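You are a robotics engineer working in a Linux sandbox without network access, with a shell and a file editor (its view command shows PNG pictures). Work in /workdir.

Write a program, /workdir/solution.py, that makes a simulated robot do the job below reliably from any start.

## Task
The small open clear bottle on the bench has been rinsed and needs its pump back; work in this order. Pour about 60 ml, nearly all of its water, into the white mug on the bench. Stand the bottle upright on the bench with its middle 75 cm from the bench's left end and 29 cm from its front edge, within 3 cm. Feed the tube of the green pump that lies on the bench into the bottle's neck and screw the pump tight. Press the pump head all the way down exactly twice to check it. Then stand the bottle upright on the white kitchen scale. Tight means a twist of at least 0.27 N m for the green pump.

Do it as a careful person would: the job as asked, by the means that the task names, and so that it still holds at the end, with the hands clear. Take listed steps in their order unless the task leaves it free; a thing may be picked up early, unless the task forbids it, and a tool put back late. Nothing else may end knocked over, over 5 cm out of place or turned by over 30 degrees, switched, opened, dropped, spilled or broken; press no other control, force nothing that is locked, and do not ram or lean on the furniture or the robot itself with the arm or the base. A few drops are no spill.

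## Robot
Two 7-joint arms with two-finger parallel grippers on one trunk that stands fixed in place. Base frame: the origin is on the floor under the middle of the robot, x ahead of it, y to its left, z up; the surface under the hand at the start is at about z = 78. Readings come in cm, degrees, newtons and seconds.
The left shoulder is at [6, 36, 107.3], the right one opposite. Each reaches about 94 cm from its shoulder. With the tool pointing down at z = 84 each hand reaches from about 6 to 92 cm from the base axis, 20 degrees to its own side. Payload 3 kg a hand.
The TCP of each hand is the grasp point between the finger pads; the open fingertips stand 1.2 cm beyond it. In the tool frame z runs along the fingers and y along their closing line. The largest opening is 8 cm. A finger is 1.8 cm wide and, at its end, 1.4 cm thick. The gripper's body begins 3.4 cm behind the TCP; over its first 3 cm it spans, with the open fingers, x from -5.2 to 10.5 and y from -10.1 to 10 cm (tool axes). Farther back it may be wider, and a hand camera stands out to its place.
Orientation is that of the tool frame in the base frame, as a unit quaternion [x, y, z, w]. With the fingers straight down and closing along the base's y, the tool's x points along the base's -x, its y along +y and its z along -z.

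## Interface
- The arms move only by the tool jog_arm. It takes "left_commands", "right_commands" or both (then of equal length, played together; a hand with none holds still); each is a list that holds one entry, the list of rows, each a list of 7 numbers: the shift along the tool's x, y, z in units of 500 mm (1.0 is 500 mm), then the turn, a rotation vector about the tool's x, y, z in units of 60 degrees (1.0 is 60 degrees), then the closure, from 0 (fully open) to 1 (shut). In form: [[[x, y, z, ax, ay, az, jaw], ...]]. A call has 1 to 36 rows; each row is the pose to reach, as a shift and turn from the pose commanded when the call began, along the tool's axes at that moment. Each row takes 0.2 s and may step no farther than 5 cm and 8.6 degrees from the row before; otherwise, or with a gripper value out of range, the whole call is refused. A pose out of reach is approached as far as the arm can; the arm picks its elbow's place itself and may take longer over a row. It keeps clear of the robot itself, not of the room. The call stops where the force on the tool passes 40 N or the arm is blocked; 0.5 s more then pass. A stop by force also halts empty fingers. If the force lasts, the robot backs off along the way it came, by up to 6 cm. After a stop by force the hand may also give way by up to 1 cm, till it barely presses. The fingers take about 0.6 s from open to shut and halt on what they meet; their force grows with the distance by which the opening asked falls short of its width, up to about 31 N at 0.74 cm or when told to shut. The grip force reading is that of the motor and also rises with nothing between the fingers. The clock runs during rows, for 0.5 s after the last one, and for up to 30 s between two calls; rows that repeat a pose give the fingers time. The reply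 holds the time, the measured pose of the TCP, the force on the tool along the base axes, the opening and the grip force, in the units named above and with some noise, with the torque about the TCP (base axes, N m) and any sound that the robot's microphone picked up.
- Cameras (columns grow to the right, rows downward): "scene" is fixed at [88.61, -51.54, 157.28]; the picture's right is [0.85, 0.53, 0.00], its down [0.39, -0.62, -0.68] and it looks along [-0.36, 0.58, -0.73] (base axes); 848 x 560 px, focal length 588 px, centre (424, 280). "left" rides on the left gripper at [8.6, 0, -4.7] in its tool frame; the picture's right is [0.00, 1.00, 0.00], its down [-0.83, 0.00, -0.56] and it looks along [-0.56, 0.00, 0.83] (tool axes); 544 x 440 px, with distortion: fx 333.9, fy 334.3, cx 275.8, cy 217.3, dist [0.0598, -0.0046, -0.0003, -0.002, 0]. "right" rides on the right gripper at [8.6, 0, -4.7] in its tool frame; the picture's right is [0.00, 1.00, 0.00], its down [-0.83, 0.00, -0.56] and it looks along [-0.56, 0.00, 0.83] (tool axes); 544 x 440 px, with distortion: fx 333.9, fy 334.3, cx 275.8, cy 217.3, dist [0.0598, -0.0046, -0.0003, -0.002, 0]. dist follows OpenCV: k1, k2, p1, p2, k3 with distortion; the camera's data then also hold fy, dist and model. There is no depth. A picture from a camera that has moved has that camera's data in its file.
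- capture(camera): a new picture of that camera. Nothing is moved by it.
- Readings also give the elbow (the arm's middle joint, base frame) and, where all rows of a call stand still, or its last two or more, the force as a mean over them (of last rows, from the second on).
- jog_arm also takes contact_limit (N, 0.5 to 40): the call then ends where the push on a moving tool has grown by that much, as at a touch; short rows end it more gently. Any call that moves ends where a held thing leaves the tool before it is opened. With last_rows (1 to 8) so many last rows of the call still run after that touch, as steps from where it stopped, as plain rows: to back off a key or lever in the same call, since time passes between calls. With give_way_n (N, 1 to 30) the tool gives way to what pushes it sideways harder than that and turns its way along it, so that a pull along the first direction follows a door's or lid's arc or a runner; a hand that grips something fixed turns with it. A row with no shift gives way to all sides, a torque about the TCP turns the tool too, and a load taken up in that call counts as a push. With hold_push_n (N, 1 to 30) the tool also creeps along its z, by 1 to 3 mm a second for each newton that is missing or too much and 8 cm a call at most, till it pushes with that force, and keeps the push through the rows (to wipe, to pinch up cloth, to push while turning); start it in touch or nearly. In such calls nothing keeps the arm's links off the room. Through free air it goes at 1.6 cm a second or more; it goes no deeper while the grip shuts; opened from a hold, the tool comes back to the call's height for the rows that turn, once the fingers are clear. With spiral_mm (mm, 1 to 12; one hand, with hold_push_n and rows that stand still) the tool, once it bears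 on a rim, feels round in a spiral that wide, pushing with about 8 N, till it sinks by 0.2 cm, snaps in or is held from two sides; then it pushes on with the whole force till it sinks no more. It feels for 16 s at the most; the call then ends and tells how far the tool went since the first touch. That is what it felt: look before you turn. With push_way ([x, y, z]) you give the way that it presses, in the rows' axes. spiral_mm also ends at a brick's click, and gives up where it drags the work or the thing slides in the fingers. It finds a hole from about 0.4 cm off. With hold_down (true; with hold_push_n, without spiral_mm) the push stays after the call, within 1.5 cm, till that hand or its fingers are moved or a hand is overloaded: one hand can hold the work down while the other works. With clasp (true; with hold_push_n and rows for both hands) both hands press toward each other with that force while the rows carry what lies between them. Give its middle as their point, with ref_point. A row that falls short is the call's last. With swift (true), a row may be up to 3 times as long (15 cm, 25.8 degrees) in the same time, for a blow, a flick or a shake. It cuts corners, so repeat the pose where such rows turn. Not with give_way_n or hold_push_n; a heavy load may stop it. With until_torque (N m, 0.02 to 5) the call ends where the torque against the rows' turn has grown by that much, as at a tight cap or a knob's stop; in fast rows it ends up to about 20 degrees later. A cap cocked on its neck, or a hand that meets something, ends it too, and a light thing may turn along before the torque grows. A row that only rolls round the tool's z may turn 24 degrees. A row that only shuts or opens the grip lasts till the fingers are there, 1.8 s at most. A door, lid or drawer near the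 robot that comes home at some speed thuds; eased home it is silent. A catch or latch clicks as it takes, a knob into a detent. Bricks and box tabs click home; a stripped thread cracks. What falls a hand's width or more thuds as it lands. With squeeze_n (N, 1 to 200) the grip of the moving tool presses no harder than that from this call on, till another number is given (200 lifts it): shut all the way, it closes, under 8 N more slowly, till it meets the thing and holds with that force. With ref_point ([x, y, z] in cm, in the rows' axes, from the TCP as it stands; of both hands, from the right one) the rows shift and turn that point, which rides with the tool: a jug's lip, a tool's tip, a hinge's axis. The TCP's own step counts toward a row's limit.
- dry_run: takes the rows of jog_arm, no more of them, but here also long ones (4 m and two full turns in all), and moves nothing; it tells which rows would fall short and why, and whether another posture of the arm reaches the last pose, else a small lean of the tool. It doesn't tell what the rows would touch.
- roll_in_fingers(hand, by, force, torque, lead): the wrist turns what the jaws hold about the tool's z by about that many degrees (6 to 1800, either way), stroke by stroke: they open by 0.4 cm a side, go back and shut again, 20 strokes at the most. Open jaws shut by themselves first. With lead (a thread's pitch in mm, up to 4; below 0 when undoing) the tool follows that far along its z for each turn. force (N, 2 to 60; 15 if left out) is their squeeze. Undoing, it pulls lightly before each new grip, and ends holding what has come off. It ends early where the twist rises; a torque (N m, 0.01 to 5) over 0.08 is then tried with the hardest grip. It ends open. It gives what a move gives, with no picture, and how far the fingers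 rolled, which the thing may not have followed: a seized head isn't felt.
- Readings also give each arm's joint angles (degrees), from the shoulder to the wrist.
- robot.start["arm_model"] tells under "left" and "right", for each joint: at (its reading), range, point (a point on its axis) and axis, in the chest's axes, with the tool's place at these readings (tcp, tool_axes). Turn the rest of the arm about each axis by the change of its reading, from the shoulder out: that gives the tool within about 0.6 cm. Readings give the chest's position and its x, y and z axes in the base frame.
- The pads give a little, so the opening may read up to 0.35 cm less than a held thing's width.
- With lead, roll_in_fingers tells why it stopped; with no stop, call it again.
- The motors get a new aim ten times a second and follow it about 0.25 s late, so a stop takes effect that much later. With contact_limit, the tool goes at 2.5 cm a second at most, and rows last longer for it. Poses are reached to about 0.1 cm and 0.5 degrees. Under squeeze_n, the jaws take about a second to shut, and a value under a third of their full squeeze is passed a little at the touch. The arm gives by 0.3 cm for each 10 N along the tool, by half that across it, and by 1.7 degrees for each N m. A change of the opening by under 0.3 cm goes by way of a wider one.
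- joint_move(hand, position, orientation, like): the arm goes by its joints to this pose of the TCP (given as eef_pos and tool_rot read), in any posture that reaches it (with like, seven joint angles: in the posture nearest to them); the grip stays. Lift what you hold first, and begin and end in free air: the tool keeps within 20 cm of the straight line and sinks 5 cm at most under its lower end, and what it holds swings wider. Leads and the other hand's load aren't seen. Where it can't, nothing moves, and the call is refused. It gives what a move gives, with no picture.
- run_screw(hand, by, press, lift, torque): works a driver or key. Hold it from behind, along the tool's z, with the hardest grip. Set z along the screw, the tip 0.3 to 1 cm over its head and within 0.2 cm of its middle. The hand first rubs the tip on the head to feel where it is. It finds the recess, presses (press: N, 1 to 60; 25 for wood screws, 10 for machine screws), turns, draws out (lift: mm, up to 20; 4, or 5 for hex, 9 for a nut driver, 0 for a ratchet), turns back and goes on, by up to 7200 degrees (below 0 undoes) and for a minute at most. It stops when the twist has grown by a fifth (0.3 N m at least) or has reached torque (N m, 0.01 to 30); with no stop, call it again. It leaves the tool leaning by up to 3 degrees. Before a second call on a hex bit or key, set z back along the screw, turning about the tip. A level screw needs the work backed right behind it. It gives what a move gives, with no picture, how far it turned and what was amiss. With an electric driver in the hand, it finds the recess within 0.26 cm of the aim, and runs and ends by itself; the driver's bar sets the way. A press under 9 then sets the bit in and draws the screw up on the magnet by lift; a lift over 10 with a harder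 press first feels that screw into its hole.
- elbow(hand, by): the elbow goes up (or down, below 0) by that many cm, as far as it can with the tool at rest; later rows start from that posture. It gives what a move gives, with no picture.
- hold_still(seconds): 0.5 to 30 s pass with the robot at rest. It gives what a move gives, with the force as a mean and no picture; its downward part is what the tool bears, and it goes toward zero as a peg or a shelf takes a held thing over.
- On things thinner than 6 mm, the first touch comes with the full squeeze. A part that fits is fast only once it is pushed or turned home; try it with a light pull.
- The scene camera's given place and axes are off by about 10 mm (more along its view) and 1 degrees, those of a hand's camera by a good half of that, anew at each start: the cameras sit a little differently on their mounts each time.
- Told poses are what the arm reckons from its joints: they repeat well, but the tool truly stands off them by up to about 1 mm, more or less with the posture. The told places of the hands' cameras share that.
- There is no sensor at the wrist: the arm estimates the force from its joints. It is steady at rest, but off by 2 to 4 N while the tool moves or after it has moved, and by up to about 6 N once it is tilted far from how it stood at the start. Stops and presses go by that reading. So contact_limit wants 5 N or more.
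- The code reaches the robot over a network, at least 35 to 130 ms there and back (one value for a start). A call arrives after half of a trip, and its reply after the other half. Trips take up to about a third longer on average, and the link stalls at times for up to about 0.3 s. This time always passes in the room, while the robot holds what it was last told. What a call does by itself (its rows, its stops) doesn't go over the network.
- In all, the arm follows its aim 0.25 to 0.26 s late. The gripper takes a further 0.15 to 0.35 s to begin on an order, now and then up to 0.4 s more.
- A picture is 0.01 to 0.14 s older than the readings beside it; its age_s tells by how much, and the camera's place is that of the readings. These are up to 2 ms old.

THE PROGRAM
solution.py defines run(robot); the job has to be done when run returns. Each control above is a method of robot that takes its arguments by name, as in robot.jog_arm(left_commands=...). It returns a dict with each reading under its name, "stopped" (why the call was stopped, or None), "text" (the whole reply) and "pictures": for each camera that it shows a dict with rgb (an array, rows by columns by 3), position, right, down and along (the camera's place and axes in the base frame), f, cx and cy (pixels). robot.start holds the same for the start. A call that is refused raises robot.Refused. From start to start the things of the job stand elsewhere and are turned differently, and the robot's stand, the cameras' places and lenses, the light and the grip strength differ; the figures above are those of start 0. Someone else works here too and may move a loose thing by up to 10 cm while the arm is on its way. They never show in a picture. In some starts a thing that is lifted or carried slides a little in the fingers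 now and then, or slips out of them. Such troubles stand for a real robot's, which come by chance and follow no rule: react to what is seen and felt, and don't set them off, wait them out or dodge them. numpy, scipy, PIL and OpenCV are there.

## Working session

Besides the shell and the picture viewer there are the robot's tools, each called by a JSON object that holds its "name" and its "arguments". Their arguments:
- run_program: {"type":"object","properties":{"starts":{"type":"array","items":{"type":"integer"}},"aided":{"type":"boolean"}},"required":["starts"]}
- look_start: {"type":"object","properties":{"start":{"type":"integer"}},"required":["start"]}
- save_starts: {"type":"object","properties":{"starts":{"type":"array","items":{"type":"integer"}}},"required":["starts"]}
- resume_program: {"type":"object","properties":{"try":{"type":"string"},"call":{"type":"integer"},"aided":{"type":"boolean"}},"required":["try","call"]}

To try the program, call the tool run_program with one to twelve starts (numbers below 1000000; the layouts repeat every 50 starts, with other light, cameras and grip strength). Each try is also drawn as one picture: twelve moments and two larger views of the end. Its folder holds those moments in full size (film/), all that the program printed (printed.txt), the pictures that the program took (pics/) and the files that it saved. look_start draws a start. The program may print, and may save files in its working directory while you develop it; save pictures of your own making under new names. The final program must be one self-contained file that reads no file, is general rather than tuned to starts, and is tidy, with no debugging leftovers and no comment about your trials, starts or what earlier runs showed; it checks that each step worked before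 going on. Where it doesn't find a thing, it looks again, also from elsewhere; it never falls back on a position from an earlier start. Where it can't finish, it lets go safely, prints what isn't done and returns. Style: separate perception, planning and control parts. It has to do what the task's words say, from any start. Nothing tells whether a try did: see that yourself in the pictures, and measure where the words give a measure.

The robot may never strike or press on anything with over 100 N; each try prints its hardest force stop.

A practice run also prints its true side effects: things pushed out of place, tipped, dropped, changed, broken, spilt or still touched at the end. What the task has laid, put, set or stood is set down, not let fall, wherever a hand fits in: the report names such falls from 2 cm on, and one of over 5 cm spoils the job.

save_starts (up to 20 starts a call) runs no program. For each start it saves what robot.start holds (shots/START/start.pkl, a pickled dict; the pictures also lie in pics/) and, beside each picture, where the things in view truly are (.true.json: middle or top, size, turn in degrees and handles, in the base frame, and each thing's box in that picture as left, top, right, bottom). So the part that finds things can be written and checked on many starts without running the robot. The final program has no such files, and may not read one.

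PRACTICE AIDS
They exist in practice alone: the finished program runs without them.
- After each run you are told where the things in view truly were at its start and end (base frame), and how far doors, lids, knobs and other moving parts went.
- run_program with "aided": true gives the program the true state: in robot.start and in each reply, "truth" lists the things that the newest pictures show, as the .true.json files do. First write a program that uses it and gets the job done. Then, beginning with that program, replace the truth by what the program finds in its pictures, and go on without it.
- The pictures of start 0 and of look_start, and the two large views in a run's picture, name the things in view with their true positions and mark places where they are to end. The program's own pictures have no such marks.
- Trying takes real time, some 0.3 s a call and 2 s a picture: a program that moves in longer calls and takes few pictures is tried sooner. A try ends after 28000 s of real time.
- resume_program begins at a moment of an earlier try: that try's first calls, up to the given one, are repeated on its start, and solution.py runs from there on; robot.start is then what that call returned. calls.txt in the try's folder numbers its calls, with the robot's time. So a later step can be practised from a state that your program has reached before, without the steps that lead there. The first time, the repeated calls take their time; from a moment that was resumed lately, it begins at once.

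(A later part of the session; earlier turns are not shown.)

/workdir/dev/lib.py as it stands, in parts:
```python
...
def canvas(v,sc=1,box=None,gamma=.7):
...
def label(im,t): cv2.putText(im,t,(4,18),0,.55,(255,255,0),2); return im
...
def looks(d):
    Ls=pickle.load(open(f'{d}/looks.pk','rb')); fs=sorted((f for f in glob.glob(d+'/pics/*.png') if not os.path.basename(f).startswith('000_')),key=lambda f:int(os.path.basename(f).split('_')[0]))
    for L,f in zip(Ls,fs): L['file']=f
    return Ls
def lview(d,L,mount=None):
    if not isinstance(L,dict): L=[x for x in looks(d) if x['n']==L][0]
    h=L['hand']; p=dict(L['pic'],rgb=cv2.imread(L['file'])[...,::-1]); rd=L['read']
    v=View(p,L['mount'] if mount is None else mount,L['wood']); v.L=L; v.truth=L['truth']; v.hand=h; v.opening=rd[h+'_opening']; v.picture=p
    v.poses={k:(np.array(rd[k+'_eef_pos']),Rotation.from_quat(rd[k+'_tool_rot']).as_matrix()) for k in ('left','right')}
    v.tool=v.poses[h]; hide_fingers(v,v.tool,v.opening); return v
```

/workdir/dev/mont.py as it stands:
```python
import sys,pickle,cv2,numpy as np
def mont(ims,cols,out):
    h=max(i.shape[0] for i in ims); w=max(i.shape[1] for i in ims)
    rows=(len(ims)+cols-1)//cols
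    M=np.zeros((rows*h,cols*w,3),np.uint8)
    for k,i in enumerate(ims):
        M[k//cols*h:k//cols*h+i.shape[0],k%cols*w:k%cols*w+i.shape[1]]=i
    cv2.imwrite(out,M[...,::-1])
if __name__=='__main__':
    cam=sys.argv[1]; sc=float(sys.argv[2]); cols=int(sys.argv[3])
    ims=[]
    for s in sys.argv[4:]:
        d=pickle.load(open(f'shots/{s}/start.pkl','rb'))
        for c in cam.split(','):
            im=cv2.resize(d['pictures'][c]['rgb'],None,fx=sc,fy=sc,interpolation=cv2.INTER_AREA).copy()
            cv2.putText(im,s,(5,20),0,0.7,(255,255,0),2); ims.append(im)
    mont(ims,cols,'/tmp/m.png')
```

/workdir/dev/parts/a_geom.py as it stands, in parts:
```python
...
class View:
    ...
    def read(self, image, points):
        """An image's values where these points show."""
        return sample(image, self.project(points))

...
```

```bash
cd /workdir && cat dev/parts/e_control.py
```

```text
OPEN, AJAR, SHUT = 0.0, 0.42, 1.0
TIGHT = 0.36

HeldBottle = namedtuple("HeldBottle", "grip mouth home")
HeldPump = namedtuple("HeldPump", "seat home")


class Missed(Exception):
    """A step did not work out; it may be tried again."""


def check(condition, trouble):
    if not condition:
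        raise Missed(trouble)


class Hand:
    """One arm with its gripper and camera; both hands share the dict of the latest readings."""

    def __init__(self, robot, readings, side):
        self.robot, self.readings, self.side = robot, readings, side
        self.jaw, self.load = OPEN, None
        self.shots, self.mount, self.wood = [], None, None
        self.view_of(robot.start["pictures"][side])

    def reading(self, name):
        return np.array(self.readings[f"{self.side}_{name}"])

    @property
    def pose(self):
        return self.reading("eef_pos"), Rotation.from_quat(self.reading("tool_rot")).as_matrix()

    def commands(self, poses):
        tcp, axes = self.pose
        rows = [[*(axes.T @ (p - tcp) / 50), *(Rotation.from_matrix(axes.T @ r).as_rotvec(degrees=True) / 60), self.jaw]
                for p, r in poses]
        return {f"{self.side}_commands": [np.round(rows, 5).tolist()]}

    def reaches(self, poses):
        return "every row is in reach" in self.robot.dry_run(**self.commands(poses))["text"]

    def follow(self, poses, step, angle, **options):
        """Goes through the poses in as few calls as may be; gives the reason if it was stopped."""
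        ahead = interpolated(self.pose, poses, step, angle)
        while ahead:
            axes = self.pose[1]
            batch = list(itertools.takewhile(lambda pose: angle_between(axes, pose[1]) < 100, ahead[:36]))
            ahead = ahead[len(batch):]
            reply = self.robot.jog_arm(**self.commands(batch), **options)
            self.readings.update(reply)
            if self.load and ("left the tool" in (reply["stopped"] or "") or self.reading("opening") < 1.5):
                self.load = None
                raise Missed(f"what the {self.side} hand held slipped out of it")
            if reply["stopped"]:
                return reply["stopped"]
            tcp, axes = self.pose
            check(np.linalg.norm(tcp - batch[-1][0]) < 2.5 and angle_between(axes, batch[-1][1]) < 8,
                  f"the {self.side} arm fell short")
        return None

    def move(self, *poses, step=4.5, angle=7):
        stopped = self.follow(poses, step, angle)
        check(not stopped, stopped)

    def feel(self, pose, limit=6, step=0.25):
        """Goes slowly toward the pose; tells whether something was touched on the way."""
        return bool(self.follow([pose], step, 3, contact_limit=limit))

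    def grip(self, jaw, squeeze=200):
        self.jaw = jaw
        self.readings.update(self.robot.jog_arm(**self.commands([self.pose]), squeeze_n=squeeze))
        return self.reading("opening")

    def rest(self, seconds=0.5):
        self.readings.update(self.robot.hold_still(seconds=seconds))

    def look(self):
        self.rest()
        return self.view_of(self.robot.capture(camera=self.side)["pictures"][self.side])

    def view_of(self, picture):
        """Makes a view of a new picture; the first ones with open fingers also tell how the camera is mounted."""
        opening = float(self.reading("opening"))
        if len(self.shots) < 5 and (opening > 7.5 or not self.shots):
            self.shots.append((picture, self.pose, opening))
            self.mount = find_mount(self.shots)[0]
        overview = picture["position"][2] > 120
        view = View(picture, self.mount, None if overview else self.wood)
        self.wood = view.wood, view.wood_light
        hide_fingers(view, self.pose, opening)
        return view

    def park(self):
        """Opens the fingers, draws them back from what they reach round, and goes out of the way."""
        if self.jaw != OPEN:
            self.grip(OPEN)
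        tcp, axes = self.pose
        if np.linalg.norm(tcp - park_pose(self.side)[0]) > 2:
            self.move(*way_out(self.side, tcp, axes), park_pose(self.side))


class Job:
    """The steps of the job. Each one first sees to what it needs, so that it can be tried again."""

    def __init__(self, robot):
        readings = dict(robot.start)
        self.left, self.right = self.hands = [Hand(robot, readings, side) for side in SIDES]
        self.goal = None
        self.known = {}
        self.capped = False
        self.presses = 0

    # Finding things

    def find_goal(self):
        self.right.park()
        for pose in corner_poses():
            self.left.move(pose)
            corner = find_bench_corner(self.left.look())
            if corner:
                self.goal = goal_on_bench(*corner)
                return
        raise Missed("the bench's corner is not to be seen")

    def sight(self, name, view, near, reach):
        """Looks for a thing in this view; notes its place and gives it if it is there."""
        others = [solid for other, solid in solids_of(self.known).items() if other in ("mug", "scale") and other != name]

        def vacant(xy):
            return np.all([distances(places(xy), solid) > 1.5 for solid in others] + [np.ones(len(xy))], 0)

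        if name == "bottle" and self.capped:
            place, fit = find_capped_bottle(view, near, reach)
        elif name == "bottle":
            place, fit = find_bottle(view, near, reach, vacant)
            place = None if place is None else at_height(place, BENCH_Z)
        elif name == "mug":
            place, fit = find_mug(view, near, reach, vacant)
        else:
            place, fit = {"pump": find_pump, "scale": find_scale}[name](view, near, reach)
        if fit < SURE[name]:
            return None
        self.known[name] = place
        return place

    def survey(self, *names):
        """Looks over the bench with the empty hands, from one place after another, till these things are found."""
        for side, pose in survey_poses(self.goal):
            hand = self.left if side == "left" else self.right
            missing = [name for name in names if name not in self.known]
            if missing and not hand.load:
                self.make_room(hand)
                hand.move(*way_out(side, *hand.pose), pose)
                view = hand.look()
                for name in missing:
                    self.sight(name, view, self.goal, SEARCHED[name])

    def place_of(self, name):
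        self.survey(name)
        check(name in self.known, f"the {name} is not to be seen")
        return self.known[name]

    def look_down_on(self, name, hand, pose_over):
        """Goes to the pose over a thing and follows the thing till it is seen right there."""
        for _ in range(4):
            place = self.place_of(name)
            self.make_room(hand)
            hand.move(*way_out(hand.side, *hand.pose), pose_over(place))
            del self.known[name]
            seen = self.sight(name, hand.look(), place, 14)
            if seen is not None and apart(seen, place) < 3:
                return seen
        raise Missed(f"the {name} is not where it seemed to be")

    def make_room(self, hand):
        other = self.right if hand is self.left else self.left
        if not other.load:
            other.park()

    # Handling the bottle

    def see_mouth(self, hand, grip, guess, view=None):
        """The mouth of the bottle between the fingers, in the tool's axes."""
        view = view or hand.look()
        tcp, axes = hand.pose
        upright = axes @ hand_frame(0, grip.pitch).T
        if self.capped:
            sunk = (MOUTH_Z - COLLAR_Z) * upright[:, 2]
            collar, fit = find_collar(view, tcp + axes @ guess - sunk, upright)
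            mouth = collar + sunk
        else:
            mouth, fit = find_mouth(view, tcp + axes @ guess, upright, [0.9, 0.5, 1.2])
        check(fit > SURE["collar" if self.capped else "mouth"], "the bottle's neck is not to be seen in the fingers")
        return axes.T @ (mouth - tcp)

    def follow_mouth(self, hand, view=None):
        """Notes how the bottle sits in the hand by now, and gives its mouth in the base frame."""
        hand.load = hand.load._replace(mouth=self.see_mouth(hand, hand.load.grip, hand.load.mouth, view))
        tcp, axes = hand.pose
        return tcp + axes @ hand.load.mouth

    def grips_at(self, hand, foot, kind):
        grips = by_room(kind(hand.side, foot), foot, self.known)
        check(grips, "there is no room for the hand beside the bottle")
        return grips

    def take_bottle(self, hand, kind):
        """Grips the standing bottle, with a look from above, one from the side and one between the fingers."""
        foot = self.look_down_on("bottle", hand, lambda at: grip_approach(at, self.grips_at(hand, at, kind)[0])[0])
        grip = next((g for g in self.grips_at(hand, foot, kind) if hand.reaches(grip_approach(foot, g))), None)
        check(grip, "the bottle is out of reach")
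        hand.move(*grip_approach(foot, grip)[1:3])
        if not self.capped:
            place, fit = fit_bottle(hand.look(), foot, 2.4)
            check(fit > SURE["outline"], "the bottle is not in front of the fingers")
            foot = at_height(place, BENCH_Z)
        hand.move(grip_pose(foot, grip, 6, 0.4), grip_pose(foot, grip), step=2)
        tcp, axes = hand.pose
        mouth = self.see_mouth(hand, grip, axes.T @ (foot + MOUTH_Z * Z - tcp))
        foot = self.known["bottle"] = at_height(tcp + axes @ mouth, foot[2])
        if apart(grip_pose(foot, grip)[0], tcp) > 0.15:
            hand.move(grip_pose(foot, grip))
        check(3.2 < hand.grip(SHUT) < 5.2, "the fingers did not close on the bottle")
        tcp, axes = hand.pose
        hand.load = HeldBottle(grip, axes.T @ (foot + MOUTH_Z * Z - tcp) * (1, 0, 1), foot)
        self.follow_mouth(hand)

    def lift_bottle(self, hand):
        tcp, axes = hand.pose
        self.known.pop("bottle", None)
        if tcp[2] < CARRY_Z - 1:
            hand.move((at_height(tcp, CARRY_Z), axes), step=1.5)
        self.follow_mouth(hand)

    def hover(self, hand, foot):
        """Carries the bottle to hang upright a little above foot, turned so that the hand has room there."""
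        self.lift_bottle(hand)
        held = hand.load.grip
        kind = pour_grips if held.pitch else hold_grips
        for grip in self.grips_at(hand, foot, kind):
            tcp, axes = carried_to(foot, grip, hand.load.mouth)
            path = [(at_height(tcp, CARRY_Z), axes), (tcp + 2 * Z, axes)]
            if hand.reaches(path + grip_approach(foot, grip)[::-1]):
                hand.load = hand.load._replace(grip=grip)
                return hand.move(*path, step=3)
        raise Missed("the bottle's place is out of reach")

    def set_down(self, hand, foot):
        """Lowers the hovering bottle by feel till it stands, and keeps hold of it."""
        self.follow_mouth(hand)
        for _ in range(3):
            touched = hand.feel(carried_to(foot - Z, hand.load.grip, hand.load.mouth))
            mouth = self.follow_mouth(hand)
            if touched and abs(mouth[2] - foot[2] - MOUTH_Z) < 0.6:
                self.known["bottle"] = at_height(mouth, foot[2])
                hand.load = hand.load._replace(home=self.known["bottle"])
                return
        raise Missed("the bottle did not come to stand")

    def release_bottle(self, hand):
        """Lets go of the standing bottle, and gives its place as seen from above."""
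        grip, foot = hand.load.grip, self.known.pop("bottle")
        hand.load = None
        hand.grip(OPEN)
        tcp, axes = hand.pose
        hand.move((tcp - 4 * heading(grip.yaw) + 0.4 * Z, axes), *grip_approach(foot, grip)[2::-1], step=3)
        seen = self.sight("bottle", hand.look(), foot, 6)
        check(seen is not None, "the bottle does not stand where it was let go")
        return seen

    def holder(self):
        return next((hand for hand in self.hands if isinstance(hand.load, HeldBottle)), None)

    # Handling the pump

    def see_pump(self):
        """Notes how the pump sits in the right hand by now."""
        hand = self.right
        seat, fit = find_held_pump(hand.look(), hand.pose, hand.load.seat * (1, 1, 1, 0))
        check(fit > SURE["held pump"], "the pump is not to be seen in the fingers")
        hand.load = hand.load._replace(seat=seat)
        check(abs(seat[0]) < 1 and -0.5 < seat[1] < 1.1 and 0 < seat[2] < 35, "the pump sits badly in the fingers")
        return seat

    def take_pump(self):
        """Picks the lying pump up by its collar and swings it upright."""
        hand = self.right
        pump = self.look_down_on("pump", hand, lambda at: pump_approach(at)[0])
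        solids = solids_of(self.known)
        check(clearance(pump_approach(pump), [solids[name] for name in solids if name != "pump"]) > 0.3,
              "there is no room for the hand at the pump")
        hand.move(pump_approach(pump)[1])
        pump = self.sight("pump", hand.look(), pump, 4)
        check(pump is not None, "the pump is not under the fingers")
        hand.jaw = 0.3
        hand.move(pump_approach(pump)[2])
        check(self.sight("pump", hand.look(), pump, 3) is not None and apart(self.known["pump"], pump) < 0.6,
              "the pump is not between the fingers")
        check(not hand.feel(pump_approach(pump)[3], 8, 0.5), "the fingers met something on their way to the pump")
        check(abs(hand.grip(SHUT) - 2 * COLLAR_RADIUS) < 0.3, "the fingers did not close on the pump's collar")
        hand.load = HeldPump(np.array([0, 0.25, PUMP_PITCH, 0]), pump)
        tcp, axes = hand.pose
        hand.move((tcp + 4 * Z, axes), step=1)
        self.see_pump()
        hand.move((at_height(tcp, CLEAR_Z), axes), *pump_waiting(self.goal))

    def lay_pump_down(self):
        hand = self.right
        tcp, axes = pump_approach(hand.load.home)[3]
        hand.move(*pump_waiting(self.goal)[::-1], (at_height(tcp, CLEAR_Z), axes), (tcp + 4 * Z, axes))
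        hand.feel((tcp, axes))
        hand.load = None
        hand.grip(0.3)
        hand.move((tcp + 8 * Z, axes))

    def twist(self):
        """The torque about the upright between the two hands, give or take a steady offset."""
        self.right.rest(0.8)
        return (self.right.reading("ft_torque")[2] - self.left.reading("ft_torque")[2]) / 2

    def hold_bottle(self):
        if self.holder() is not self.left:
            self.take_bottle(self.left, hold_grips)

    def see_collar(self):
        return self.follow_mouth(self.left) - (MOUTH_Z - COLLAR_Z) * Z

    # The steps

    def pour(self):
        self.survey("scale", "mug", "pump", "bottle")
        mug = self.place_of("mug")
        hand = min(self.hands, key=lambda hand: apart(shoulder(hand.side), mug))
        self.take_bottle(hand, pour_grips)
        self.lift_bottle(hand)

        def tipped(style, *tilts):
            return [pour_pose(hand.side, hand.load.grip, hand.load.mouth, mug, style, tilt) for tilt in tilts]

        def lookout(style):
            return mug_lookout(hand.side, hand.load.grip, hand.load.mouth, mug, style)

        for _ in range(3):
            style = next((s for s in POUR_STYLES if hand.reaches([lookout(s)] + tipped(s, 30, 50, 70, 85, 100, 115))), None)
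            check(style, "the mug is out of reach")
            hand.move(lookout(style), step=3)
            view, aimed_at = hand.look(), self.known.pop("mug")
            self.follow_mouth(hand, view)
            mug, fit = find_mug(view, aimed_at, 13, lambda xy: True, 0.6)
            check(fit > SURE["near mug"], "the mug is not where it was")
            self.known["mug"] = mug
            if apart(mug, aimed_at) < 2:
                break
        else:
            raise Missed("the mug does not stay in its place")
        hand.move(*tipped(style, 30, 50), step=2, angle=5)
        view = hand.look()
        self.follow_mouth(hand, view)
        check(find_mug(view, mug, 0.8, lambda xy: True, 0.4)[1] > SURE["near mug"] - 0.2, "the mug is not under the bottle")
        hand.move(*tipped(style, 60, 70), angle=4)
        hand.move(*tipped(style, 78, 85, 92, 100, 108, 115), angle=1.8)
        hand.rest(2)
        hand.move(*tipped(style, 100, 85, 70, 50, 30), lookout(style), step=3, angle=6)

    def stand_on_bench(self):
        if not self.holder():
            self.take_bottle(self.left, hold_grips)
        hand = self.holder()
        self.hover(hand, self.goal)
        self.set_down(hand, self.goal)
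        check(apart(self.release_bottle(hand), self.goal) < 1.5, "the bottle stands off its place")

    def feed_tube(self):
        left, right = self.hands
        if clearance(pump_approach(self.place_of("pump")), [solids_of({"bottle": self.place_of("bottle")})["bottle"]]) < 1:
            self.hold_bottle()
            self.lift_bottle(left)
            left.move((left.pose[0] + 20 * Y, left.pose[1]), step=3)
        self.take_pump()
        self.hold_bottle()
        if apart(self.follow_mouth(left), self.goal) > 2:
            self.hover(left, self.goal)
            self.set_down(left, self.goal)
        yaw = stroke_yaws(self.goal, left.load.grip)[0]
        for _ in range(4):
            mouth = self.follow_mouth(left)

            def collar_at(height):
                return pump_upright(mouth + height * Z, yaw, self.see_pump())

            right.move(collar_at(1.6 - TUBE_TIP), step=3)
            right.move(collar_at(0.8 - TUBE_TIP))
            if not right.feel(collar_at(4.2), step=0.5) and not right.feel(collar_at(1.4)):
                left.look()
                touched = right.feel(collar_at(-0.6), step=0.15)
                tcp, axes = right.pose
                if touched and (tcp + axes @ held_pump(right.load.seat)[0] - mouth)[2] < 0.4:
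                    self.capped, right.load = True, None
                    del self.known["pump"]
                    return
            tcp, axes = right.pose
            right.move((at_height(tcp, CLEAR_Z + 0.5), axes), step=2)
        raise Missed("the tube does not go into the neck")

    def screw_tight(self):
        right = self.right
        self.hold_bottle()
        collar = self.see_collar()
        first, last = stroke_yaws(collar, self.left.load.grip)
        for _ in range(14):
            if right.jaw != SHUT:
                if apart(right.pose[0], collar) > 2:
                    tcp, axes = collar_pose(collar, first - 30, 8)
                    right.move(*way_out("right", tcp, axes)[::-1], (tcp, axes), collar_pose(collar, first - 30))
                right.move(collar_pose(collar, first))
                collar = self.see_collar()
                check(abs(right.grip(SHUT, 30) - 2 * COLLAR_RADIUS) < 0.3, "the fingers did not close on the collar")
            angles = np.linspace(0, first - last, 16)[1:]
            right.follow([swung(right.pose, collar, -a, THREAD_LEAD * a / 360) for a in angles], 1, 7,
                         until_torque=0.3, squeeze_n=30)
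            gripped = self.twist()
            right.grip(AJAR)
            if gripped - self.twist() > TIGHT:
                right.move(collar_pose(collar, first - 20))
                check(self.see_collar()[2] < BENCH_Z + COLLAR_Z + 0.25, "the pump jammed before it was down")
                return
            collar = collar - THREAD_LEAD * (first - last) / 360 * Z
        raise Missed("the pump does not get tight")

    def press_twice(self):
        right = self.right
        self.hold_bottle()
        collar = self.see_collar()
        right.move(*way_out("right", *right.pose), press_pose(collar, 9))
        right.grip(SHUT)
        right.move(press_pose(collar, 1))
        while self.presses < 2:
            check(right.feel(press_pose(collar, -0.8), 5, 0.15), "the pump's head is not under the fingers")
            unloaded = right.reading("contact_force")[2] - 6
            right.feel(press_pose(collar, -STROKE - 2.2), 22, 0.2)
            sunk = press_pose(collar, 0)[0][2] - right.pose[0][2]
            pushed = right.reading("contact_force")[2] - unloaded
            self.presses += sunk > 0.8 * STROKE
            right.move(press_pose(collar, 2), step=0.6)
            right.move(press_pose(collar, 1))
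            check(sunk > STROKE - 0.2 and pushed > 18, "the pump's head did not go all the way down")
        right.move(press_pose(collar, 9))

    def stand_on_scale(self):
        left, right = self.hands
        scale = self.place_of("scale")
        self.hold_bottle()
        right.move(*way_out("right", *right.pose), scale_lookout(scale))
        for hovering in (False, True, True):
            if hovering:
                self.hover(left, pan_of(scale))
            view, aimed_at = right.look(), self.known.pop("scale")
            view.hide(left.pose[0] + HAND_POINTS @ left.pose[1].T)
            scale, fit = find_scale(view, aimed_at, 13, 0.5)
            check(fit > SURE["scale"], "the scale is not where it was")
            scale[2] += 180 * (abs(wrap(scale[2] - aimed_at[2])) > 90)
            self.known["scale"] = scale
            if hovering and apart(scale, aimed_at) < 1.5:
                break
        else:
            raise Missed("the scale does not stay in its place")
        self.set_down(left, pan_of(scale))
        right.park()
        foot = self.release_bottle(left)
        check(foot[2] == SCALE_TOP and apart(foot, pan_of(scale)) < 3.5, "the bottle stands off the scale's pan")

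    # Letting go

    def let_go(self):
        """Puts back what is held and parks both hands; a hand that can't put its load down keeps it."""
        def clear_right():
            if isinstance(self.right.load, HeldPump):
                tcp, axes = self.right.pose
                self.right.move((at_height(tcp, max(tcp[2], CLEAR_Z)), axes), step=2)
                self.right.move(pump_waiting(self.goal)[-1])
            elif not self.right.load:
                self.right.park()

        def put_bottle_back():
            hand = self.holder()
            if hand:
                (here, turned), (tcp, axes) = hand.pose, carried_to(hand.load.home, hand.load.grip, hand.load.mouth)
                if np.linalg.norm(here - tcp) > 1:
                    hand.move((at_height(here, max(here[2], CARRY_Z) + 1), turned), (at_height(tcp, CARRY_Z), axes),
                              (tcp + 5 * Z, axes), step=3)
                    hand.feel((tcp - 0.6 * Z, axes))
                self.known["bottle"], hand.load = hand.load.home, None
            for hand in self.hands:
                if not hand.load:
                    hand.park()

        def put_pump_back():
            if isinstance(self.right.load, HeldPump):
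                self.lay_pump_down()
                self.right.park()

        for action in (clear_right, put_bottle_back, put_pump_back):
            try:
                action()
            except Exception as trouble:
                print("While letting go:", trouble)


STEPS = (("find the bottle's place on the bench", Job.find_goal),
         ("pour the water into the mug", Job.pour),
         ("stand the bottle on its place", Job.stand_on_bench),
         ("feed the pump's tube into the neck", Job.feed_tube),
         ("screw the pump tight", Job.screw_tight),
         ("press the pump twice", Job.press_twice),
         ("stand the bottle on the scale", Job.stand_on_scale))


def run(robot):
    job = Job(robot)
    for index, (name, step) in enumerate(STEPS):
        for _ in range(5):
            try:
                step(job)
                break
            except Exception as trouble:
                print(f"Could not {name}: {trouble}")
                job.let_go()
        else:
            print("Not done:", "; ".join(name for name, _ in STEPS[index:]))
            return
    job.let_go()
    print("Done.")
```

```bash
cd /workdir && cat dev/wrap.py dev/lib.py dev/build.py dev/fake.py; nproc; free -g
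```

```text
# ---------------- dev wrapper ----------------
import pickle as _pk, time as _time, sys as _sys, traceback as _tb
np.set_printoptions(precision=2, suppress=True, linewidth=250)
_LOG = []; _LOOKS = []; _T = {}; _ST = {'n': 0, 't': 0.0}
def _log(*a):
    _LOG.append(' '.join(str(x) for x in a))
def _flush():
    open('log.txt', 'w').write('\n'.join(_LOG) + '\n'); _pk.dump(_LOOKS, open('looks.pk', 'wb'))
def _note(r):
    t = r.get('truth')
    if isinstance(t, dict): t = t.get('things', [])
    for x in t or []: _T[x['name']] = x
    return [x['name'] for x in t or []]
def _tr(names):
    out = []
    for n, s in (('clear bottle', 'B'), ('green pump', 'P'), ('mug', 'M'), ('kitchen scale', 'S'), ('green pump head', 'H')):
        if n in names:
            x = _T[n]; c = np.array(x['centre'])
            if n == 'mug': c = c - 1.9 * heading(x['yaw'])
            out.append(f"{s}{c} " + (f"now{x['now']}" if s == 'H' else f"y{x.get('yaw')} t{x.get('tilt')}"))
    return ' '.join(out)
def _where():
    f = _sys._getframe(2); names = []
    while f:
        if isinstance(f.f_locals.get('self'), Job) and not f.f_code.co_name.startswith('<'): names.append(f.f_code.co_name)
        f = f.f_back
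    return '/'.join(names[::-1])
class _Proxy:
    def __init__(s, r): s._r = r; s.start = r.start; s.Refused = r.Refused; s._last = dict(r.start); _note(r.start)
    def __getattr__(s, name):
        def call(**k):
            _ST['n'] += 1; n = _ST['n']; w = _where()
            r = getattr(s._r, name)(**k); names = _note(r); _ST['t'] = r.get('t', _ST['t'])
            if name != 'dry_run': s._last.update({a: b for a, b in r.items() if a not in ('pictures', 'truth')})
            if name == 'jog_arm':
                h = 'left' if 'left_commands' in k else 'right'; R = Rotation.from_quat(r[h + '_tool_rot']).as_matrix()
                o = {a: b for a, b in k.items() if not a.endswith('commands')}
                snd = [l for l in r['text'].split('\n') if l.startswith('heard')]
                _log(n, f"t{r['t']:.1f}", w, h[0].upper(), len(k[h + '_commands'][0]), o or '', np.array(r[h + '_eef_pos']), f"y{bearing(np.cross(Z, R[:, 1])):.0f} p{np.degrees(np.arctan2(-R[2, 2], R[2, 0])):.0f}",
                     'q', np.round(r[h + '_joint angles']).astype(int), 'F', r[h + '_contact_force'], 'op', r[h + '_opening'], r[h + '_finger_force'], snd or '', ('STOP ' + r['stopped'][:90]) if r['stopped'] else '')
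            elif name == 'capture':
                h = k['camera']; p = {a: b for a, b in r['pictures'][h].items() if a != 'rgb'}
                _LOOKS.append(dict(n=n, where=w, hand=h, pic=p, read={a: b for a, b in s._last.items() if a not in ('pictures', 'text', 'arm_model', 'truth')}, truth=dict(_T), shown=names))
                _log(n, 'LOOK', w, h, _tr(names))
            elif name == 'dry_run': _log(n, 'dry', w, r['text'][:200].replace('\n', ' '))
            elif k.get('seconds') != 0.5: _log(n, 'rest', w, 'TL', r['left_ft_torque'], 'TR', r['right_ft_torque'], 'FL', r['left_contact_force'], 'FR', r['right_contact_force'])
            return r
        return call
def _spy(name):
    f = globals()[name]
    def g(*a, **k):
        t = _time.process_time(); r = f(*a, **k)
        _log('     ', name, *((np.array(r[0]) if r[0] is not None else None, '%.2f' % r[1]) if r else (None,)), '(%.1fs)' % (_time.process_time() - t))
        if _LOOKS: _LOOKS[-1].setdefault('found', []).append((name, a[1:] if name in ('find_mouth', 'find_collar', 'find_held_pump', 'fit_bottle') else a[1:3], r))
        return r
    globals()[name] = g
for _n in 'find_mount find_bench_corner find_bottle find_mouth find_mug find_scale find_pump find_collar find_capped_bottle find_held_pump'.split(): _spy(_n)
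_view_of = Hand.view_of
def _view_of2(self, picture):
    v = _view_of(self, picture)
    if _LOOKS: _LOOKS[-1].update(mount=self.mount, wood=self.wood)
    return v
Hand.view_of = _view_of2
_fit_bottle = fit_bottle
def fit_bottle(view, near, reach):
    r = _fit_bottle(view, near, reach)
    if reach > 2: _log('      fit_bottle', r[0], '%.2f' % r[1])
    return r
_let_go = Job.let_go
def _let_go2(self):
    e = _sys.exc_info()[1]
    if e is not None: _log('!!!!! TROUBLE', repr(e), '' if isinstance(e, Missed) else _tb.format_exc())
    _flush(); _let_go(self); _flush()
Job.let_go = _let_go2
_run = run
def run(robot):
    try: _run(_Proxy(robot))
    finally:
        _flush(); print('t', _ST['t'], 'calls', _ST['n'], 'looks', len(_LOOKS))
import sys,pickle,glob,os,time
sys.path.insert(0,'/workdir/dev')
from mont import mont
for _f in sorted(glob.glob('/workdir/dev/parts/*.py')): exec(compile(open(_f).read(),_f,'exec'))
np.set_printoptions(precision=2,suppress=True,linewidth=200)
def raw(d,n):
    r=pickle.load(open(f'{d}/{n}.pkl','rb')); rd=r['read']; p=r['pic']
    h='left' if np.linalg.norm(p['position']-np.array(rd['left_eef_pos']))<11 else 'right'
    R=Rotation.from_quat(rd[h+'_tool_rot']).as_matrix()
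    return p,h,(np.array(p['position'])-R@[8.56,0,-4.67],R),rd[h+'_opening'],r['truth']
_M={}
def mounts(d):
    if d not in _M:
        f=d+'/mounts.pk'
        if not os.path.exists(f):
            S={'left':[],'right':[]}
            for g in sorted(glob.glob(d+'/*.pkl')):
                try: p,h,pose,op,_=raw(d,os.path.basename(g)[:-4])
                except Exception: continue
                if op>7.8 and 'fy' in p: S[h].append((p,pose,op))
            pickle.dump({h:find_mount(S[h][:4])[0] for h in S if S[h]},open(f,'wb'))
        _M[d]=pickle.load(open(f,'rb'))
    return _M[d]
def view(d,n,md=None):
    p,h,pose,op,T=raw(d,n); v=View(p,mounts(md or d)[h]); v.tool=pose; v.truth=T; v.hand=h; v.opening=op; return v
def canvas(v,sc=1,box=None,gamma=.7):
    u0,v0,u1,v1=box or (0,0,v.rgb.shape[1],v.rgb.shape[0])
    M=np.array([[sc,0,(.5-u0)*sc-.5],[0,sc,(.5-v0)*sc-.5]])
    im=cv2.warpAffine((255*(v.rgb/255)**gamma).astype(np.uint8),M,(int((u1-u0)*sc),int((v1-v0)*sc)),flags=cv2.INTER_CUBIC)
    def draw(P,col=(255,0,0),r=1):
        for u in v.project(np.asarray(P).reshape(-1,3)):
            q=M@[u[0],u[1],1]
            if abs(q).max()<5000: cv2.circle(im,(int(round(q[0])),int(round(q[1]))),r,col,-1)
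    return im,draw
def label(im,t): cv2.putText(im,t,(4,18),0,.55,(255,255,0),2); return im
R9=sorted(glob.glob('/workdir/runs/009*'))
import json
def layout(s):
    T={}
    for f in glob.glob(f'/workdir/shots/{int(s)%50}/pics/*.true.json'):
        for t in json.load(open(f))['things']: T[t['name']]=t
    return T
def shot(s,c): return pickle.load(open(f'/workdir/shots/{s}/start.pkl','rb'))['pictures'][c]
def view(d,n,md=None,wood=None):
    p,h,pose,op,T=raw(d,n); v=View(p,mounts(md or d)[h],wood); v.tool=pose; v.truth=T; v.hand=h; v.opening=op; hide_fingers(v,pose,op); return v
def looks(d):
    Ls=pickle.load(open(f'{d}/looks.pk','rb')); fs=sorted((f for f in glob.glob(d+'/pics/*.png') if not os.path.basename(f).startswith('000_')),key=lambda f:int(os.path.basename(f).split('_')[0]))
    for L,f in zip(Ls,fs): L['file']=f
    return Ls
def lview(d,L,mount=None):
    if not isinstance(L,dict): L=[x for x in looks(d) if x['n']==L][0]
    h=L['hand']; p=dict(L['pic'],rgb=cv2.imread(L['file'])[...,::-1]); rd=L['read']
    v=View(p,L['mount'] if mount is None else mount,L['wood']); v.L=L; v.truth=L['truth']; v.hand=h; v.opening=rd[h+'_opening']; v.picture=p
    v.poses={k:(np.array(rd[k+'_eef_pos']),Rotation.from_quat(rd[k+'_tool_rot']).as_matrix()) for k in ('left','right')}
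    v.tool=v.poses[h]; hide_fingers(v,v.tool,v.opening); return v
import sys,glob
heads={'a':'Geometry and camera model','b':'Perception','d':'Planning','e':'Control'}
doc=open('/workdir/dev/doc.txt').read()
out=doc
for f in sorted(glob.glob('/workdir/dev/parts/*.py')):
    k=f.split('/')[-1][0]; s=open(f).read()
    if k in heads and k!='a': s='\n\n# '+'-'*116+'\n# '+heads[k]+'\n# '+'-'*116+'\n\n'+s.lstrip('\n')
    out+=s
if 'dev' in sys.argv: out+=open('/workdir/dev/wrap.py').read()
for a in sys.argv[2:]: out+=open(a).read()
open('/workdir/solution.py','w').write(out); compile(out,'solution.py','exec'); print(len(out.split('\n')),'lines')
exec(open('/workdir/dev/lib.py').read())
import traceback
s=int(sys.argv[1]); T=layout(s); B=np.array(T['bench']['top']); GOAL=B+[-22,5,0]
W=dict(bottle=at_height(T['clear bottle']['centre'],78),mug=(np.array(T['mug']['centre'])-1.9*heading(T['mug']['yaw']))[:2],pump=np.array([B[0]-28.87,B[1]-10,180,112.]),scale=np.array([B[0]-10,B[1]+28,0.]),turn=0)
class R:
    class Refused(Exception): pass
    def __init__(r):
        r.start=pickle.load(open(f'shots/{s}/start.pkl','rb')); r.st=dict(r.start); r.t=0; r.n=0; r.hold={}
    def pose(r,h): return np.array(r.st[h+'_eef_pos']),Rotation.from_quat(r.st[h+'_tool_rot']).as_matrix()
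    def jog_arm(r,**k):
        h='left' if 'left_commands' in k else 'right'; rows=np.array(k[h+'_commands'][0]); assert len(rows)<=36
        d=np.diff(np.vstack([np.zeros(7),rows]),axis=0); assert np.linalg.norm(d[:,:3],axis=1).max()*50<5 and np.linalg.norm(d[:,3:6],axis=1).max()*60<8.6,d
        p,A=r.pose(h); q=p+A@rows[-1,:3]*50; A2=A@Rotation.from_rotvec(rows[-1,3:6]*60,degrees=True).as_matrix(); stop=None
        f=sys._getframe(2).f_back.f_code.co_name; g=sys._getframe(2).f_code.co_name
        if 'contact_limit' in k:
            floor={'set_down':q[2]+1,'feed_tube':90.9,'press_twice':95.45 if k['contact_limit']<10 else 94.35}.get(f,0)
            if q[2]<floor: q[2]=floor; stop='force'
            r.st['right_contact_force']=[0,0,k['contact_limit']+(5 if k['contact_limit']>10 else 0)]
        if 'until_torque' in k:
            W['turn']+=75
            if W['turn']>540: r.st['right_ft_torque']=[0,0,.5]; r.st['left_ft_torque']=[0,0,-.5]; stop='torque'
        jaw=rows[-1,6]
        if jaw<1: r.st['right_ft_torque']=r.st['left_ft_torque']=[0,0,0]; r.st[h+'_opening']=8*(1-jaw); r.hold.pop(h,None)
        elif r.st[h+'_opening']>4:
            r.st[h+'_opening']={'take_bottle':3.9,'press_twice':0}.get(g,2.78)
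            if g=='take_bottle': r.hold[h]=A.T@(W['bottle']+MOUTH_Z*Z-p)
        if h in r.hold: W['bottle']=q+A2@r.hold[h]-MOUTH_Z*Z
        r.st[h+'_eef_pos']=q; r.st[h+'_tool_rot']=Rotation.from_matrix(A2).as_quat(); r.t+=len(rows)*.2+.6; r.n+=1
        if len(sys.argv)>2: print(f,g,h,len(rows),q-at_height(GOAL,0),'%.0f %.0f'%(bearing(np.cross(Z,A2[:,1])),np.degrees(np.arctan2(-A2[2,2],A2[2,0]))),jaw)
        return dict(r.st,stopped=stop)
    def dry_run(r,**k): return dict(text='every row is in reach')
    def hold_still(r,seconds): r.t+=seconds; return dict(r.st)
    def capture(r,camera):
        p,A=r.pose(camera); r.looks=getattr(r,'looks',0)+1
        return dict(pictures={camera:dict(r.start['pictures'][camera],position=p+A@CAMERA,right=A@[0,1,0],down=A@[-.83,0,-.56],along=A@[-.56,0,.83])})
find_mount=lambda s:(np.zeros(4),1)
find_bench_corner=lambda v:(GOAL+[-29,75,0],0)
find_bottle=lambda v,n,r,a:(a(np.zeros((2,2))),(W['bottle'].copy(),1))[1]; fit_bottle=find_capped_bottle=lambda v,n,r:(W['bottle'].round(3),1)
find_mug=lambda v,n,r,a,s=0:(a(np.zeros((2,2))),(W['mug'],1))[1]; find_scale=lambda v,n,r,s=0:(W['scale'].copy(),1); find_pump=lambda *a:(W['pump'],1)
find_mouth=lambda v,e,a,s:(e,1); find_collar=lambda v,e,a:(e,1); find_held_pump=lambda v,t,e:(np.array([.05,.25,15,0]),1)
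_lg=Job.let_go
def lg(self):
    if sys.exc_info()[1]: traceback.print_exc(); sys.exit()
    _lg(self)
Job.let_go=lg
r=R(); t=time.time(); run(r); print(r.t,r.n,r.looks,time.time()-t)
2
               total        used        free      shared  buff/cache   available
Mem:               3           0           3           0           0           3
Swap:              0           0           0
```

View /tmp/m.png

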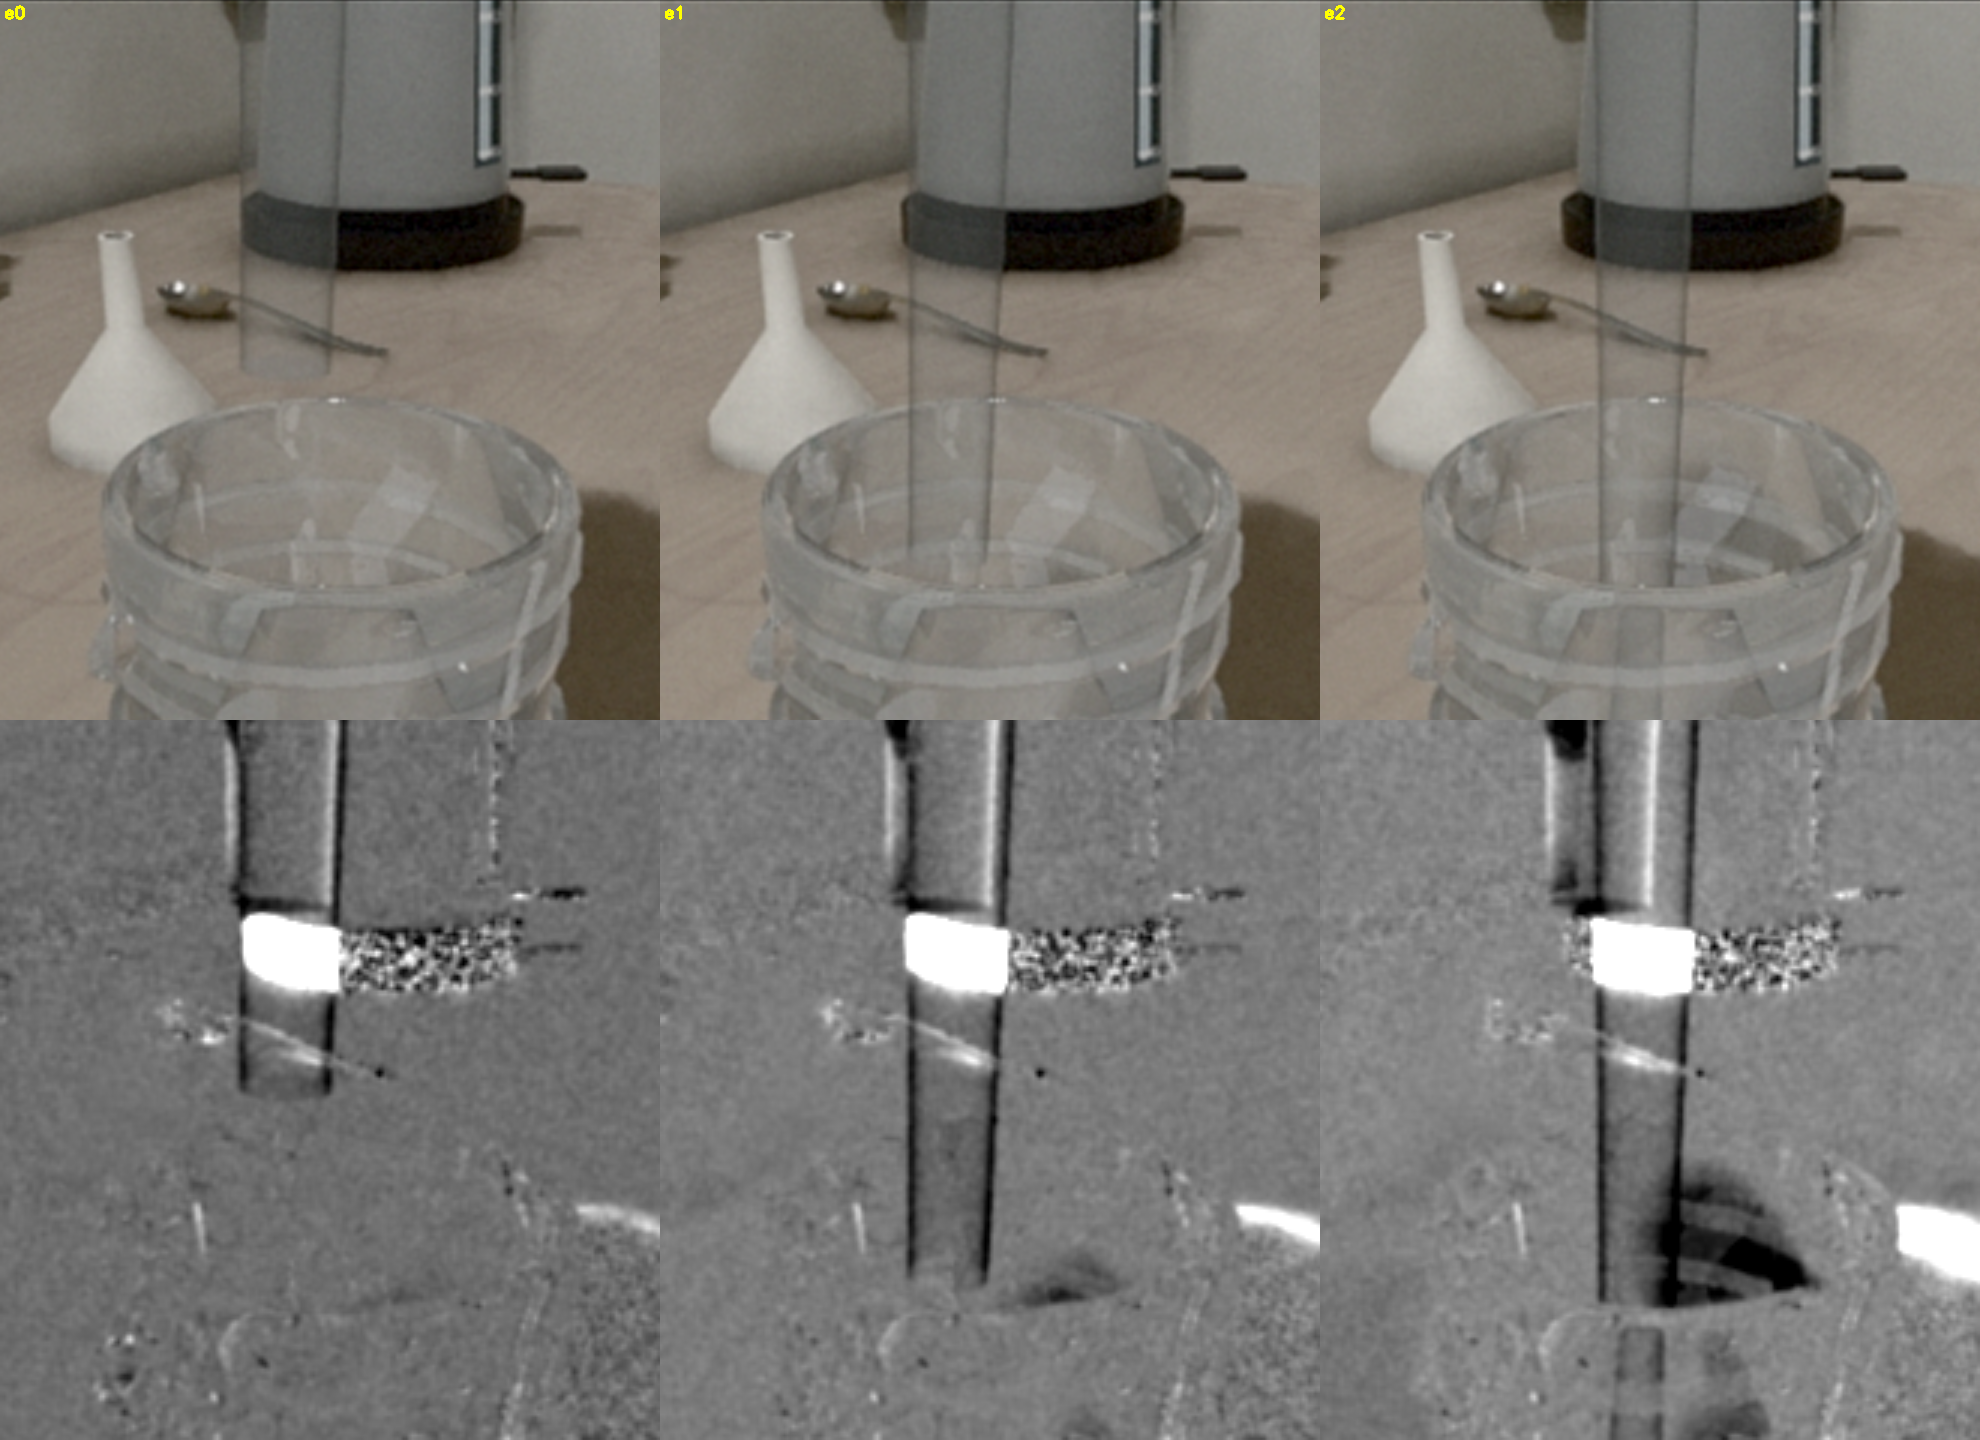

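```bash
cd /workdir && cat > /tmp/a.py <<'E'
exec(open('/workdir/dev/lib.py').read())
d='runs/010_start50'
Ls=[L for L in looks(d) if any(f[0]=='find_held_pump' for f in L.get('found',[]))]
print([(L['n'],[np.round(f[2][0],2).tolist()+[round(f[2][1],2)] for f in L['found']]) for L in Ls][:12])
ims=[]
for L in Ls[:3]:
    v=lview(d,L); im,draw=canvas(v,2,(140,60,420,400),1); ims.append(label(im,str(L['n'])))
for L in Ls[:3]:
    v=lview(d,L); g=np.clip((v.green-0.22)/0.3,0,1)*.7+.3*(1-v.free); v.rgb=np.dstack([g*255]*3); im,draw=canvas(v,2,(140,60,420,400),1); ims.append(im)
mont(ims,3,'/tmp/m.png')
E
python /tmp/a.py
```

```text
[(65, [[-0.02, 0.2, 13.96, 295.32, np.float64(0.9)]]), (86, [[0.08, 0.06, 14.32, 294.25, np.float64(0.84)]]), (89, [[0.11, 0.05, 14.66, 295.31, np.float64(0.7)]]), (92, [[0.07, 0.05, 14.67, 294.97, np.float64(0.71)]]), (95, [[0.04, 0.06, 14.5, 294.95, np.float64(0.71)]]), (100, [[-0.01, 0.06, 14.32, 294.96, np.float64(0.7)]]), (106, [[0.1, 0.07, 14.83, 294.72, np.float64(0.72)]]), (109, [[0.1, 0.04, 14.62, 294.79, np.float64(0.72)]]), (112, [[0.11, 0.06, 14.62, 294.89, np.float64(0.72)]]), (115, [[0.03, 0.08, 14.61, 294.79, np.float64(0.71)]]), (120, [[0.01, 0.1, 14.38, 294.94, np.float64(0.69)]]), (126, [[0.09, 0.02, 14.66, 295.02, np.float64(0.72)]])]
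```

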